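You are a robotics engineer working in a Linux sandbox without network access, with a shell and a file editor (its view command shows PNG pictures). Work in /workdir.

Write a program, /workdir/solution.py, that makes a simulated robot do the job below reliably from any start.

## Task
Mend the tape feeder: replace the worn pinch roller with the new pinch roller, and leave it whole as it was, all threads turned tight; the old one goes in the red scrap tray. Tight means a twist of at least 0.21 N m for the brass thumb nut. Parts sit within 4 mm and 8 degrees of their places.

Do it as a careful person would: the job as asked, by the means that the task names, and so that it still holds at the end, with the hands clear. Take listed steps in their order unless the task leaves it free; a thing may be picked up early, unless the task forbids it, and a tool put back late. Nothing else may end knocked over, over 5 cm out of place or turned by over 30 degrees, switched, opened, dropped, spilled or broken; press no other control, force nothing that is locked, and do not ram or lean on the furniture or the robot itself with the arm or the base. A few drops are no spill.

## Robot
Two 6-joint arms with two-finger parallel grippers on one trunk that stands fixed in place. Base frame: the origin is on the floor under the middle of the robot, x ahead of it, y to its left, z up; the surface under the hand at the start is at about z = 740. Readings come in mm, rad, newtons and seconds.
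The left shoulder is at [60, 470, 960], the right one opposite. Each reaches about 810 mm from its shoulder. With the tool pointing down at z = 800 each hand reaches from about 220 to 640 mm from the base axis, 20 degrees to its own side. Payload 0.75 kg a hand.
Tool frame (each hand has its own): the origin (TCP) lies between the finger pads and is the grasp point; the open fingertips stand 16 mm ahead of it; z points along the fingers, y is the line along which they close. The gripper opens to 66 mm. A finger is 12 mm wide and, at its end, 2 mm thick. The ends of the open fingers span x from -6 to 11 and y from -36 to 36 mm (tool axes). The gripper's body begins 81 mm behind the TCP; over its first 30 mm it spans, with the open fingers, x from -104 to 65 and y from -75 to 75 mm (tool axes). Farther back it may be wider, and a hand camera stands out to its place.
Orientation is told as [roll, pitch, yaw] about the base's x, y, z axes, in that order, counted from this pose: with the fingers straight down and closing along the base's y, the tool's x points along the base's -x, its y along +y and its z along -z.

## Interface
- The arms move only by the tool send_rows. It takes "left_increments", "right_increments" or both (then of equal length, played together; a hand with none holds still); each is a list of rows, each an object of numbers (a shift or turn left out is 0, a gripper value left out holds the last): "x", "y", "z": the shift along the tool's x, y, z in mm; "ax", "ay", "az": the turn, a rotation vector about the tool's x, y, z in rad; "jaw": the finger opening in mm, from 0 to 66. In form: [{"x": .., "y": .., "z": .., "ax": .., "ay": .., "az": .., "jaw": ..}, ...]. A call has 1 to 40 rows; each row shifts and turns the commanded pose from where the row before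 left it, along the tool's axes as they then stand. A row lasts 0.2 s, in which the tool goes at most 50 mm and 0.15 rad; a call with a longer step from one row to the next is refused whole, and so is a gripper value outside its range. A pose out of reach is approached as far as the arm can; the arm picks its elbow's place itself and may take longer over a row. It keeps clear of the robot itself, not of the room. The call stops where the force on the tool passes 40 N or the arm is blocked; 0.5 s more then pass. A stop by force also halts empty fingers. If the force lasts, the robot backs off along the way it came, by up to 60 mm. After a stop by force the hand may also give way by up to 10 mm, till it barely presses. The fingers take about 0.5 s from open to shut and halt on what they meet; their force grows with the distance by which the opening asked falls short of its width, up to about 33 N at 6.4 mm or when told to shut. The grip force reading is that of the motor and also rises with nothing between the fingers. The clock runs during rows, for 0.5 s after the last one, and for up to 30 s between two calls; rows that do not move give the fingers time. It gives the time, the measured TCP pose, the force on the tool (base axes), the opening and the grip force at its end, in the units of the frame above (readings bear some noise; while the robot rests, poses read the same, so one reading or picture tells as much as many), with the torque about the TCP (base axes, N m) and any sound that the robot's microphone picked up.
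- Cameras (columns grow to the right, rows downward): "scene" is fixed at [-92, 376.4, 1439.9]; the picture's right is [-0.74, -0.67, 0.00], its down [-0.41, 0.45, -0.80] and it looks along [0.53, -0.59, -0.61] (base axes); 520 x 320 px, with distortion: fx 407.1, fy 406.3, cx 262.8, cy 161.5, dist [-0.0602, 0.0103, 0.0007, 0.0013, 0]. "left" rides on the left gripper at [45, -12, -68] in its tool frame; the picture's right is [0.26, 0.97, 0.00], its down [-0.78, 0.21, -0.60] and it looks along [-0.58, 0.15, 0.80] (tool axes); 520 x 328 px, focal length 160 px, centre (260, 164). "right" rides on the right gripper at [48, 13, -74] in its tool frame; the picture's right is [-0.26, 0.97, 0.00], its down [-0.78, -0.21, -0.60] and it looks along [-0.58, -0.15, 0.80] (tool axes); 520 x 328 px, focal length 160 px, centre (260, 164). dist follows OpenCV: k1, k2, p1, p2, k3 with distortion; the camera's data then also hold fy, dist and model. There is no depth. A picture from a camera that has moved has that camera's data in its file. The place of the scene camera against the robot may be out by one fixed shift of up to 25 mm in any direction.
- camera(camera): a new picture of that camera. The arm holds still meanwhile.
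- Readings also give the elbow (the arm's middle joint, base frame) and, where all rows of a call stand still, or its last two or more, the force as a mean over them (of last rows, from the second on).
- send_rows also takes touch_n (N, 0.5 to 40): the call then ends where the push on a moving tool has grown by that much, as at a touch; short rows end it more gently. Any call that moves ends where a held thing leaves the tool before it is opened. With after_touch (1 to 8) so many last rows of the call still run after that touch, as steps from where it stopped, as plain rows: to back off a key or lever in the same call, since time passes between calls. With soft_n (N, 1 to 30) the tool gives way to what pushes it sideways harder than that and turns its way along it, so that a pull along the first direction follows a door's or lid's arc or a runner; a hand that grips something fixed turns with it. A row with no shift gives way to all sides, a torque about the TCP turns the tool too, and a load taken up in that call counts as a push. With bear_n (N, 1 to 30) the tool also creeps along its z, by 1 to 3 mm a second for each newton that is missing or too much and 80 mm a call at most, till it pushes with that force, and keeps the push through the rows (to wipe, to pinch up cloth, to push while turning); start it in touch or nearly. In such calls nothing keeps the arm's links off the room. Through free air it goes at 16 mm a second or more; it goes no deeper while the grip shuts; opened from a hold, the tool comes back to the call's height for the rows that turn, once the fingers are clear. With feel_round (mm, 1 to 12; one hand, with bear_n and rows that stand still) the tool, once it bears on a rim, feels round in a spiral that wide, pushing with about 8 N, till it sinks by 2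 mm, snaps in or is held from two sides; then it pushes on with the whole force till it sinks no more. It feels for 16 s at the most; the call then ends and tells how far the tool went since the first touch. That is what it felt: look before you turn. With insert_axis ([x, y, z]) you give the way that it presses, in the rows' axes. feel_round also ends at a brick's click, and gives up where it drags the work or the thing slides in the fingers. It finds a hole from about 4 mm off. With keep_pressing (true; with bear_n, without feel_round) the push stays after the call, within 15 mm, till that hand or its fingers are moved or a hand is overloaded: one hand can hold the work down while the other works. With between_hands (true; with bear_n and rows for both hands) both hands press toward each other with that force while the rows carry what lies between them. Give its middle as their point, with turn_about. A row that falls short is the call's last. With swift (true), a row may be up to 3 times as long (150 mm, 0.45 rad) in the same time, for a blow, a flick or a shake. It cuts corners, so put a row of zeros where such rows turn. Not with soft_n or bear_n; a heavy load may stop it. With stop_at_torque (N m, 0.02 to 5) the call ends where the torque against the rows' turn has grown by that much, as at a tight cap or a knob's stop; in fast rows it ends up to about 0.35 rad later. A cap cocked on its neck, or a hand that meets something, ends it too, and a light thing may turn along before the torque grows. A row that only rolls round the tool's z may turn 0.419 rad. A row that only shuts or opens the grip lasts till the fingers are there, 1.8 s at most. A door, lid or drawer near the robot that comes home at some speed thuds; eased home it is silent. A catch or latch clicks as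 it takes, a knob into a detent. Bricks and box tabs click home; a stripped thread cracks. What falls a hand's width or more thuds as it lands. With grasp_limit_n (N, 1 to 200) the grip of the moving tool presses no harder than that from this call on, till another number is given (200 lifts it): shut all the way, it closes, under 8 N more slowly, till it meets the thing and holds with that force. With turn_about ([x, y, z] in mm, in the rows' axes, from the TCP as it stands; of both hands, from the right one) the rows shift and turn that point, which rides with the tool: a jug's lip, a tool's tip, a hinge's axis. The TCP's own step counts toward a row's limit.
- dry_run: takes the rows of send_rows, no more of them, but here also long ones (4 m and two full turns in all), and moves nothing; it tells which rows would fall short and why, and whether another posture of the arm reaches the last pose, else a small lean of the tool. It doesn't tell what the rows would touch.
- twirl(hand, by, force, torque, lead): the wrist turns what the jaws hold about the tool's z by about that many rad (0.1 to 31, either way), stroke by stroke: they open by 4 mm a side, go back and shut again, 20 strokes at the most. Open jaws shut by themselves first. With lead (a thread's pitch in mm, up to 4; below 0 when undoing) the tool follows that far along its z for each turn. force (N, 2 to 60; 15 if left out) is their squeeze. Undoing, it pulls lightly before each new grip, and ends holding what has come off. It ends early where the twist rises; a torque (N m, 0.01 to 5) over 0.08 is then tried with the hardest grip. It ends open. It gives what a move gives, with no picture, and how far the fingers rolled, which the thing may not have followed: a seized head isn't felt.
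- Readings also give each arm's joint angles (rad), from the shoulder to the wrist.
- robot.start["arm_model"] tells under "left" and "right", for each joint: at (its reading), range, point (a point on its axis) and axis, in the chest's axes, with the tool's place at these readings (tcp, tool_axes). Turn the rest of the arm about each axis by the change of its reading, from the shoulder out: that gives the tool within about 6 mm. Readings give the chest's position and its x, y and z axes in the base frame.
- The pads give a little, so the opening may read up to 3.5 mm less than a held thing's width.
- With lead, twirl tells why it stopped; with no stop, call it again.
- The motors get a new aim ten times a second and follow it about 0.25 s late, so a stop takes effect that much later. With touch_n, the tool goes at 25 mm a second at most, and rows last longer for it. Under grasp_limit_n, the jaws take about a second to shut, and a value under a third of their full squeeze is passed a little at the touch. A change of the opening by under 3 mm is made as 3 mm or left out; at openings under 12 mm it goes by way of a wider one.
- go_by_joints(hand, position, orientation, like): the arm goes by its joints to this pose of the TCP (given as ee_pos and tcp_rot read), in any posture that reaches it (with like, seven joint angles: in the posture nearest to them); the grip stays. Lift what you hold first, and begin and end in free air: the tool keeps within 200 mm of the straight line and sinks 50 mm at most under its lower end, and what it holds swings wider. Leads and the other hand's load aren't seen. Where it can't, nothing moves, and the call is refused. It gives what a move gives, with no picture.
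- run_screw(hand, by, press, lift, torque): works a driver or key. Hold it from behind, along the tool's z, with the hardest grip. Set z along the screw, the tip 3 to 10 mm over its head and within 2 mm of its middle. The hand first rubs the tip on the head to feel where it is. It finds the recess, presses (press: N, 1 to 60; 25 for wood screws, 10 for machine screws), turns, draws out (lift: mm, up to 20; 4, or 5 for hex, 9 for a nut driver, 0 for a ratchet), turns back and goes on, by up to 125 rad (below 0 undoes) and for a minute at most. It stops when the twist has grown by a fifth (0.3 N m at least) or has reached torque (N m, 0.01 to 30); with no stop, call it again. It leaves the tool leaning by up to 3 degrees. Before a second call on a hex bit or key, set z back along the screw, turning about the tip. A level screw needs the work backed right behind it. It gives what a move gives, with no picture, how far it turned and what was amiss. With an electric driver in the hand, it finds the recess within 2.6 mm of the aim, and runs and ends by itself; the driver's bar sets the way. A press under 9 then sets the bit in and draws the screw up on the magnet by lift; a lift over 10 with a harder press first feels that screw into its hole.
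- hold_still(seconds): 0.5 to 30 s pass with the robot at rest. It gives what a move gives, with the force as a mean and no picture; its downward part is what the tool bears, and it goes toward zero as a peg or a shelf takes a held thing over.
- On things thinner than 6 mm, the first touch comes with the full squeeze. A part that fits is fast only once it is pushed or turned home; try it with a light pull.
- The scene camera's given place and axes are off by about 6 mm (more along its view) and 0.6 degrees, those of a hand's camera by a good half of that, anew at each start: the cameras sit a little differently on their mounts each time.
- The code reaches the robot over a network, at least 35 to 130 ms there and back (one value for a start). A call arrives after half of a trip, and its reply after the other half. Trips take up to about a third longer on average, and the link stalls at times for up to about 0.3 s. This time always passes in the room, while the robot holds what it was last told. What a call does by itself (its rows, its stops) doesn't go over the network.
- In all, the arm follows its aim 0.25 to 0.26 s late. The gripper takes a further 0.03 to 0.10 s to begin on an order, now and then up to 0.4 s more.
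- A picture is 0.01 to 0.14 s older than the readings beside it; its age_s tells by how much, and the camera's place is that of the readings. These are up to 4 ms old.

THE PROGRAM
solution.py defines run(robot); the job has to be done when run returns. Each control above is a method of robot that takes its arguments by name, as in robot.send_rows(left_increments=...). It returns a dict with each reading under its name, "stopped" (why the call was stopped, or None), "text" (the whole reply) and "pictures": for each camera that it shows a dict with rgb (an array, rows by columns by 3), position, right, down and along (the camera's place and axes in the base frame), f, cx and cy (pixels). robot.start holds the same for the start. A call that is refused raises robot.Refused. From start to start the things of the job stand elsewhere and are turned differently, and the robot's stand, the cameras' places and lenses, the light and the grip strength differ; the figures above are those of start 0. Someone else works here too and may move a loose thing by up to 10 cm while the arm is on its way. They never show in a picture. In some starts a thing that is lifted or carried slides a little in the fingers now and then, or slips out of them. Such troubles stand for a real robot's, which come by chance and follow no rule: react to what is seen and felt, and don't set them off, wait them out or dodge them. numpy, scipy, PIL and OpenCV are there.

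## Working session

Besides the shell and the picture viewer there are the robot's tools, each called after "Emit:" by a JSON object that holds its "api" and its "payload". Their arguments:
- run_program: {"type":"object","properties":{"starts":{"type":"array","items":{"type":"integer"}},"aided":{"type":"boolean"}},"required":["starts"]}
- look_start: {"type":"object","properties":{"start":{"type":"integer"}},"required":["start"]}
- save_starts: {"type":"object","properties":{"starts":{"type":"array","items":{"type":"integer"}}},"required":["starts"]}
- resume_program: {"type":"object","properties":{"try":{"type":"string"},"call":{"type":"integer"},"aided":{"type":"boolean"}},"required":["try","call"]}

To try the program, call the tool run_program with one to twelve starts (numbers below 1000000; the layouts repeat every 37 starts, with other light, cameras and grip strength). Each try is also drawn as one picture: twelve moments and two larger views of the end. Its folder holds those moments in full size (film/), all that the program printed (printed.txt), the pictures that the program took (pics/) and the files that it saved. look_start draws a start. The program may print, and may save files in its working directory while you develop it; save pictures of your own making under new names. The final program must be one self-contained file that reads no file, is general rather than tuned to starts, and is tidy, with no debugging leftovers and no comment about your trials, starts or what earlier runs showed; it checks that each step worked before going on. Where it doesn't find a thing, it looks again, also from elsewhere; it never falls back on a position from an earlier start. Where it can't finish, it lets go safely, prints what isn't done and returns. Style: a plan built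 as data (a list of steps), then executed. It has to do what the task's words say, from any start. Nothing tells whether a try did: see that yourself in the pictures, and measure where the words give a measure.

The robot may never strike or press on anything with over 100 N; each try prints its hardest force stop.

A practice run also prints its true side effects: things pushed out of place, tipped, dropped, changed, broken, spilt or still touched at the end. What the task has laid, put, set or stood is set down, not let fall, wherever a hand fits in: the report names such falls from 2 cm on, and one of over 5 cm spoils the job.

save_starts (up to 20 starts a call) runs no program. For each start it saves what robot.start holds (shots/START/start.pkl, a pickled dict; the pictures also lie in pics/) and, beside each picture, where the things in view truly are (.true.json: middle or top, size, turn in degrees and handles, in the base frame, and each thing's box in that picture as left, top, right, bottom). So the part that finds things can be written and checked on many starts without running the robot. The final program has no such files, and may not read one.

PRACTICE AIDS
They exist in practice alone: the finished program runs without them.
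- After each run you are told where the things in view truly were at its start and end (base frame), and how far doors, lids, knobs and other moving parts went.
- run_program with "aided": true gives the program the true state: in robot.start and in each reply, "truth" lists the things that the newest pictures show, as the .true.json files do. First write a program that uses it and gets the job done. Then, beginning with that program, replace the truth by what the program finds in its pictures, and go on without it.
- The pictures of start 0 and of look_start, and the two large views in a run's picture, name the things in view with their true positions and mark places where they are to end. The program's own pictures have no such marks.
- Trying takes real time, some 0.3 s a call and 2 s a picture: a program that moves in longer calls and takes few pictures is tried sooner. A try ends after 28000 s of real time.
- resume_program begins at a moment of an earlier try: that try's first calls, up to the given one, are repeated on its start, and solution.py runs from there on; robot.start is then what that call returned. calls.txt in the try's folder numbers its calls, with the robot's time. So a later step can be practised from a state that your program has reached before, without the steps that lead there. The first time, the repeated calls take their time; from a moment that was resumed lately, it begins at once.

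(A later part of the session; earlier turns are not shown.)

```bash
cd /workdir && cmp solution.py final_035.py && echo same && wc -l solution.py && python3 -m py_compile solution.py && echo compiles && grep -nE "open\(|truth|pickle|imwrite|\.save\(|TODO|debug|np\.load|json" solution.py | head -20; echo ---; grep -nE "^import|^from" solution.py; echo ---; grep -nE "#|\"\"\"" solution.py | grep -iE "trial|run [0-9]|start [0-9]|earlier|seen in|showed" | head
```

```text
same
1924 solution.py
compiles
---
5:import copy
6:import functools
7:import itertools
9:import cv2
10:import numpy as np
11:from scipy.spatial.transform import Rotation
---
```

```bash
cd /workdir && cat src/i_plan.py; ls runs | tail -30
```

```text
# ---------------------------------------------------------------- surveying

# x, y to the hand's own side, lean, and yaw away from the robot's middle.
LOOKOUTS = ((300, 420, 0.1, 0), (400, 430, -0.2, 0), (400, 220, 0.15, 0.4), (330, 200, -0.2, 0), (300, 200, -0.1, 0.8))
# Distance back from what is looked at, height, lean and yaw.
CLOSE_LOOKS = ((30, 175, 0, 0), (20, 175, 0, 1.4), (20, 175, 0, -1.4), (60, 160, 0.4, 0), (90, 210, -0.1, 0))


def look_around(cell):
    """Pictures of the whole table from high above it, from other places each time."""
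    views, scatter = [], min(cell.surveys, 2)
    cell.surveys += 1
    for hand in cell.hands.values():
        make_way(cell, hand)
        for lookout in LOOKOUTS:
            x, y, lean, yaw = lookout + scatter * cell.random.uniform(-1, 1, 4) * (20, 25, 0.05, 0.3)
            place = np.array([x, -y * SIDE[hand.name], TABLE + 330])
            hand.travel(hand.within_reach(hand.tool_at(place, -yaw * SIDE[hand.name], lean)), jaw=66)
            views.append(hand.look())
            if hand.name not in cell.calibrated:
                cell.learn_mount(views[-1])
    return views


def close_looks(cell, hand, pose):
    make_way(cell, hand)
    way = (pose[:3, 3] - SHOULDER[hand.name])[:2]
    for back, height, lean, yaw in CLOSE_LOOKS:
        place = SHOULDER[hand.name][:2] + way * min(1 - back / norm(way), 560 / norm(way))
        hand.travel(hand.within_reach(hand.tool_at(np.r_[place, TABLE + height], yaw, lean)))
        yield hand.look()


def calibrate(cell, hand):
    """Looks at the feeder in several postures, to learn where the hand and its camera truly are."""
    views, seen = [], []
    for view in close_looks(cell, hand, cell.calibration.feeder()):
        cell.learn_mount(view)
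        views.append(view)
        seen.append(cell.learn_feeder(view, spot_feeder(cell, view) if sum(seen) < 2 else None))
    if sum(was_seen or cell.learn_feeder(view) for view, was_seen in zip(views, seen)) < 3:
        raise Trouble("the feeder is not where it was")
    cell.calibrated.add(hand.name)
    return views


def shows_paint(cell, overheads, part, pose):
    """Whether the part's body, were it in this pose, shows its paint in the pictures."""
    body, feeder, into_feeder = part.solids[0], Model(cell.feeder_solids()), inv(cell.calibration.feeder())
    points, sums = carry(pose, np.vstack([0.4 * body.corners, 0.7 * body.corners])), np.zeros(2)
    for overhead in overheads:
        clear = ~feeder.hides(carry(into_feeder, points), carry(into_feeder, inv(overhead.into_camera)[:3, 3]))
        sums += overhead.matches(body.paint, points[None])[0, clear].sum(0)
    return sums[0] > 0.3 * sums[1]


def seek(cell, part, views, guesses):
    """Of the poses near these guesses, the one in which the part agrees best with all pictures, or None."""
    overheads, best = [Overhead(cell, view) for view in views], (0.45, None)
    for _ in range(2):
        for view, (guess, spread) in itertools.product(views, guesses):
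            pose, share = cell.fit_pose(view, part, guess, spread, 12, 0.8)
            if share > best[0] and pose[2, 2] > 0.7 and shows_paint(cell, overheads, part, pose):
                shares = [cell.fit_pose(other, part, pose, part.sway(0.7), 1)[1] for other in views]
                best = max(best, (np.mean(sorted(shares)[-3:]), pose), key=lambda fit: fit[0])
        if best[1] is None:
            break
        guesses = [(best[1] @ shift(along * part.extent[0]), part.sway(3)) for along in (0, -0.12, 0.12, -0.25, 0.25)]
    return best[1]


def colour_guesses(overheads, part, middle, ledges):
    """Where the part's colours lie near this middle, were it resting at each of these heights."""
    near = norm(MAP - middle[:2, 3]) < 110
    found = [search(overheads, part.solids, TABLE + ledge + part.foot, near, on_table=False)[0] for ledge in ledges]
    return [(pose, part.sway(4)) for score, pose in found if score > 0.3]


def seek_on_feeder(cell, part):
    """Looks whether a lost part lies on the feeder, in its place or on any ledge. Gives the pictures."""
    cell.calibration.loosen_feeder(1.0, 0.01)
    between = cell.calibration.feeder() @ shift(part.seat[0, 3] / 2)
    views = list(close_looks(cell, nearest_hand(cell, between), between))
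    views = [view for view in views if cell.learn_feeder(view)] or views
    feeder, overheads = cell.calibration.feeder(), [Overhead(cell, view) for view in views]
    for overhead in overheads:
        overhead.block([solid for solid in cell.feeder_solids() if solid.paint == part.solids[0].paint], feeder)
    guesses = [(feeder @ raised(part.seat, height), part.sway(mm))
               for height, mm in ((part.thread / 2, 2), (part.entry - 3, 2), (0.7 * part.entry, 5))]
    seen = seek(cell, part, views, guesses + colour_guesses(overheads, part, feeder, LEDGES))
    if seen is not None:
        note_on_feeder(cell, part, seen)
    return views


def seek_in_tray(cell, part):
    """Looks whether a lost part lies in the tray, or leans on its rim."""
    tray = cell.tray.pose
    views = list(close_looks(cell, nearest_hand(cell, tray), tray))
    guesses = [(tray @ shift(0, y, 4 + part.foot), [10, 8, 1.5, 0.02, 0.02, 0.15]) for y in (-24, 0, 24)]
    for pose, spread in colour_guesses([Overhead(cell, view) for view in views], part, tray, (4, 16)):
        guesses += [(pose @ frame(axes=ry(lean)), spread) for lean in (-0.3, 0, 0.3)]
    seen = seek(cell, part, views, guesses)
    if seen is not None:
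        part.pose = resting(seen)


def lost_near(cell, pose):
    return [part for part in cell.parts.values() if cell.pose_of(part) is None and part.grip is None
            and part.last_seen is not None and pose is not None and norm(part.last_seen - pose[:2, 3]) < 130]


def survey(cell):
    """Finds out where everything is."""
    views = look_around(cell)
    find_feeder(cell, views)
    for hand in cell.hands.values():
        if hand.name not in cell.calibrated:
            views += calibrate(cell, hand)
    for part in lost_near(cell, cell.calibration.feeder()):
        views += seek_on_feeder(cell, part)
    map_table(cell, views)
    for part in lost_near(cell, cell.tray.pose):
        seek_in_tray(cell, part)


def free_hands(cell):
    """Sets down what the hands hold, lets go of what they only touch, and takes them out of the way."""
    for hand in sorted(cell.hands.values(), key=lambda hand: hand.pose()[2, 3]):
        if hand.held and not grips(hand, hand.held):
            hand.held.lose(hand.pose()[:3, 3])
            hand.held = None
        if hand.held:
            put_on_table(cell, hand)
        elif hand.reading("grasp_force") > 5:
            hand.jaw(min(hand.reading("opening") + 16, 66))
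    make_way(cell)


# --------------------------------------------------------------------- job

def take_stock(cell):
    check_seen(cell, cell.tray, cell.parts["new roller"])


def take_off(cell, part):
    check_seen(cell, part)
    if part.fitted is not None and part.thread:
        put_on_table(cell, unscrew(cell, part))
    elif not lies_on_table(cell, part) and not in_tray(cell, part):
        hand = nearest_hand(cell, cell.pose_of(part))
        move_to_table(cell, part, table_goals(cell, part, [hand.name], keep_middle_free=True))


def scrap(cell, part):
    take_stock(cell)
    if not in_tray(cell, part):
        put_in_tray(cell, bring(cell, part, tray_goals(cell, part)))


def fit(cell, part):
    if part.fitted is None:
        insert(cell, bring(cell, part, [(0, cell.calibration.feeder() @ part.seat)]))


def fasten(cell, nut):
    """A nut's faces look alike, but its thread takes only one way up."""
    for _ in range(3):
        fit(cell, nut)
        holder = screw_down(cell, nut)
        if holder is None:
            return
        turn_over(cell, holder)
    raise Trouble("the thread of a thumb nut does not take")


PLAN = [
    ("look over the table", survey),
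    ("find the scrap tray and the new roller", take_stock),
    ("take off the first thumb nut", take_off, "first nut"),
    ("take off the second thumb nut", take_off, "second nut"),
    ("take off the pressure bridge", take_off, "bridge"),
    ("put the worn roller in the scrap tray", scrap, "worn roller"),
    ("lay the new roller in the feeder", fit, "new roller"),
    ("put the pressure bridge back", fit, "bridge"),
    ("screw the first thumb nut tight", fasten, "first nut"),
    ("screw the second thumb nut tight", fasten, "second nut"),
    ("take the hands away", make_way),
]
TRIES = 9


def carry_out(cell, task, step, *names):
    """Does one step of the plan. After any trouble it frees the hands, looks at everything anew and tries again."""
    for attempt in range(TRIES):
        try:
            if attempt:
                free_hands(cell)
                survey(cell)
            step(cell, *[cell.parts[name] for name in names])
            return True
        except Trouble as trouble:
            print(f"Trying to {task}: {trouble}.")
    return False


def run(robot):
    cell = Cell(robot)
    for k, step in enumerate(PLAN):
        if not carry_out(cell, *step):
            carry_out(cell, "let go", free_hands)
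            print("Not done: " + "; ".join(task for task, *_ in PLAN[k:]) + ".")
            return
    print("The feeder is mended.")
032_start4
032_start5
032_start6
032_start7
032_start8
032_start9
033_start1013
034_start1013
035_start2000
035_start2001
035_start2002
035_start2003
035_start2004
035_start2005
035_start2006
035_start2007
035_start2008
035_start2009
036_start2006
036_start2010
036_start2011
036_start2012
036_start2013
036_start2014
036_start2015
036_start2016
036_start2017
036_start2018
036_start2019
036_start2020
```

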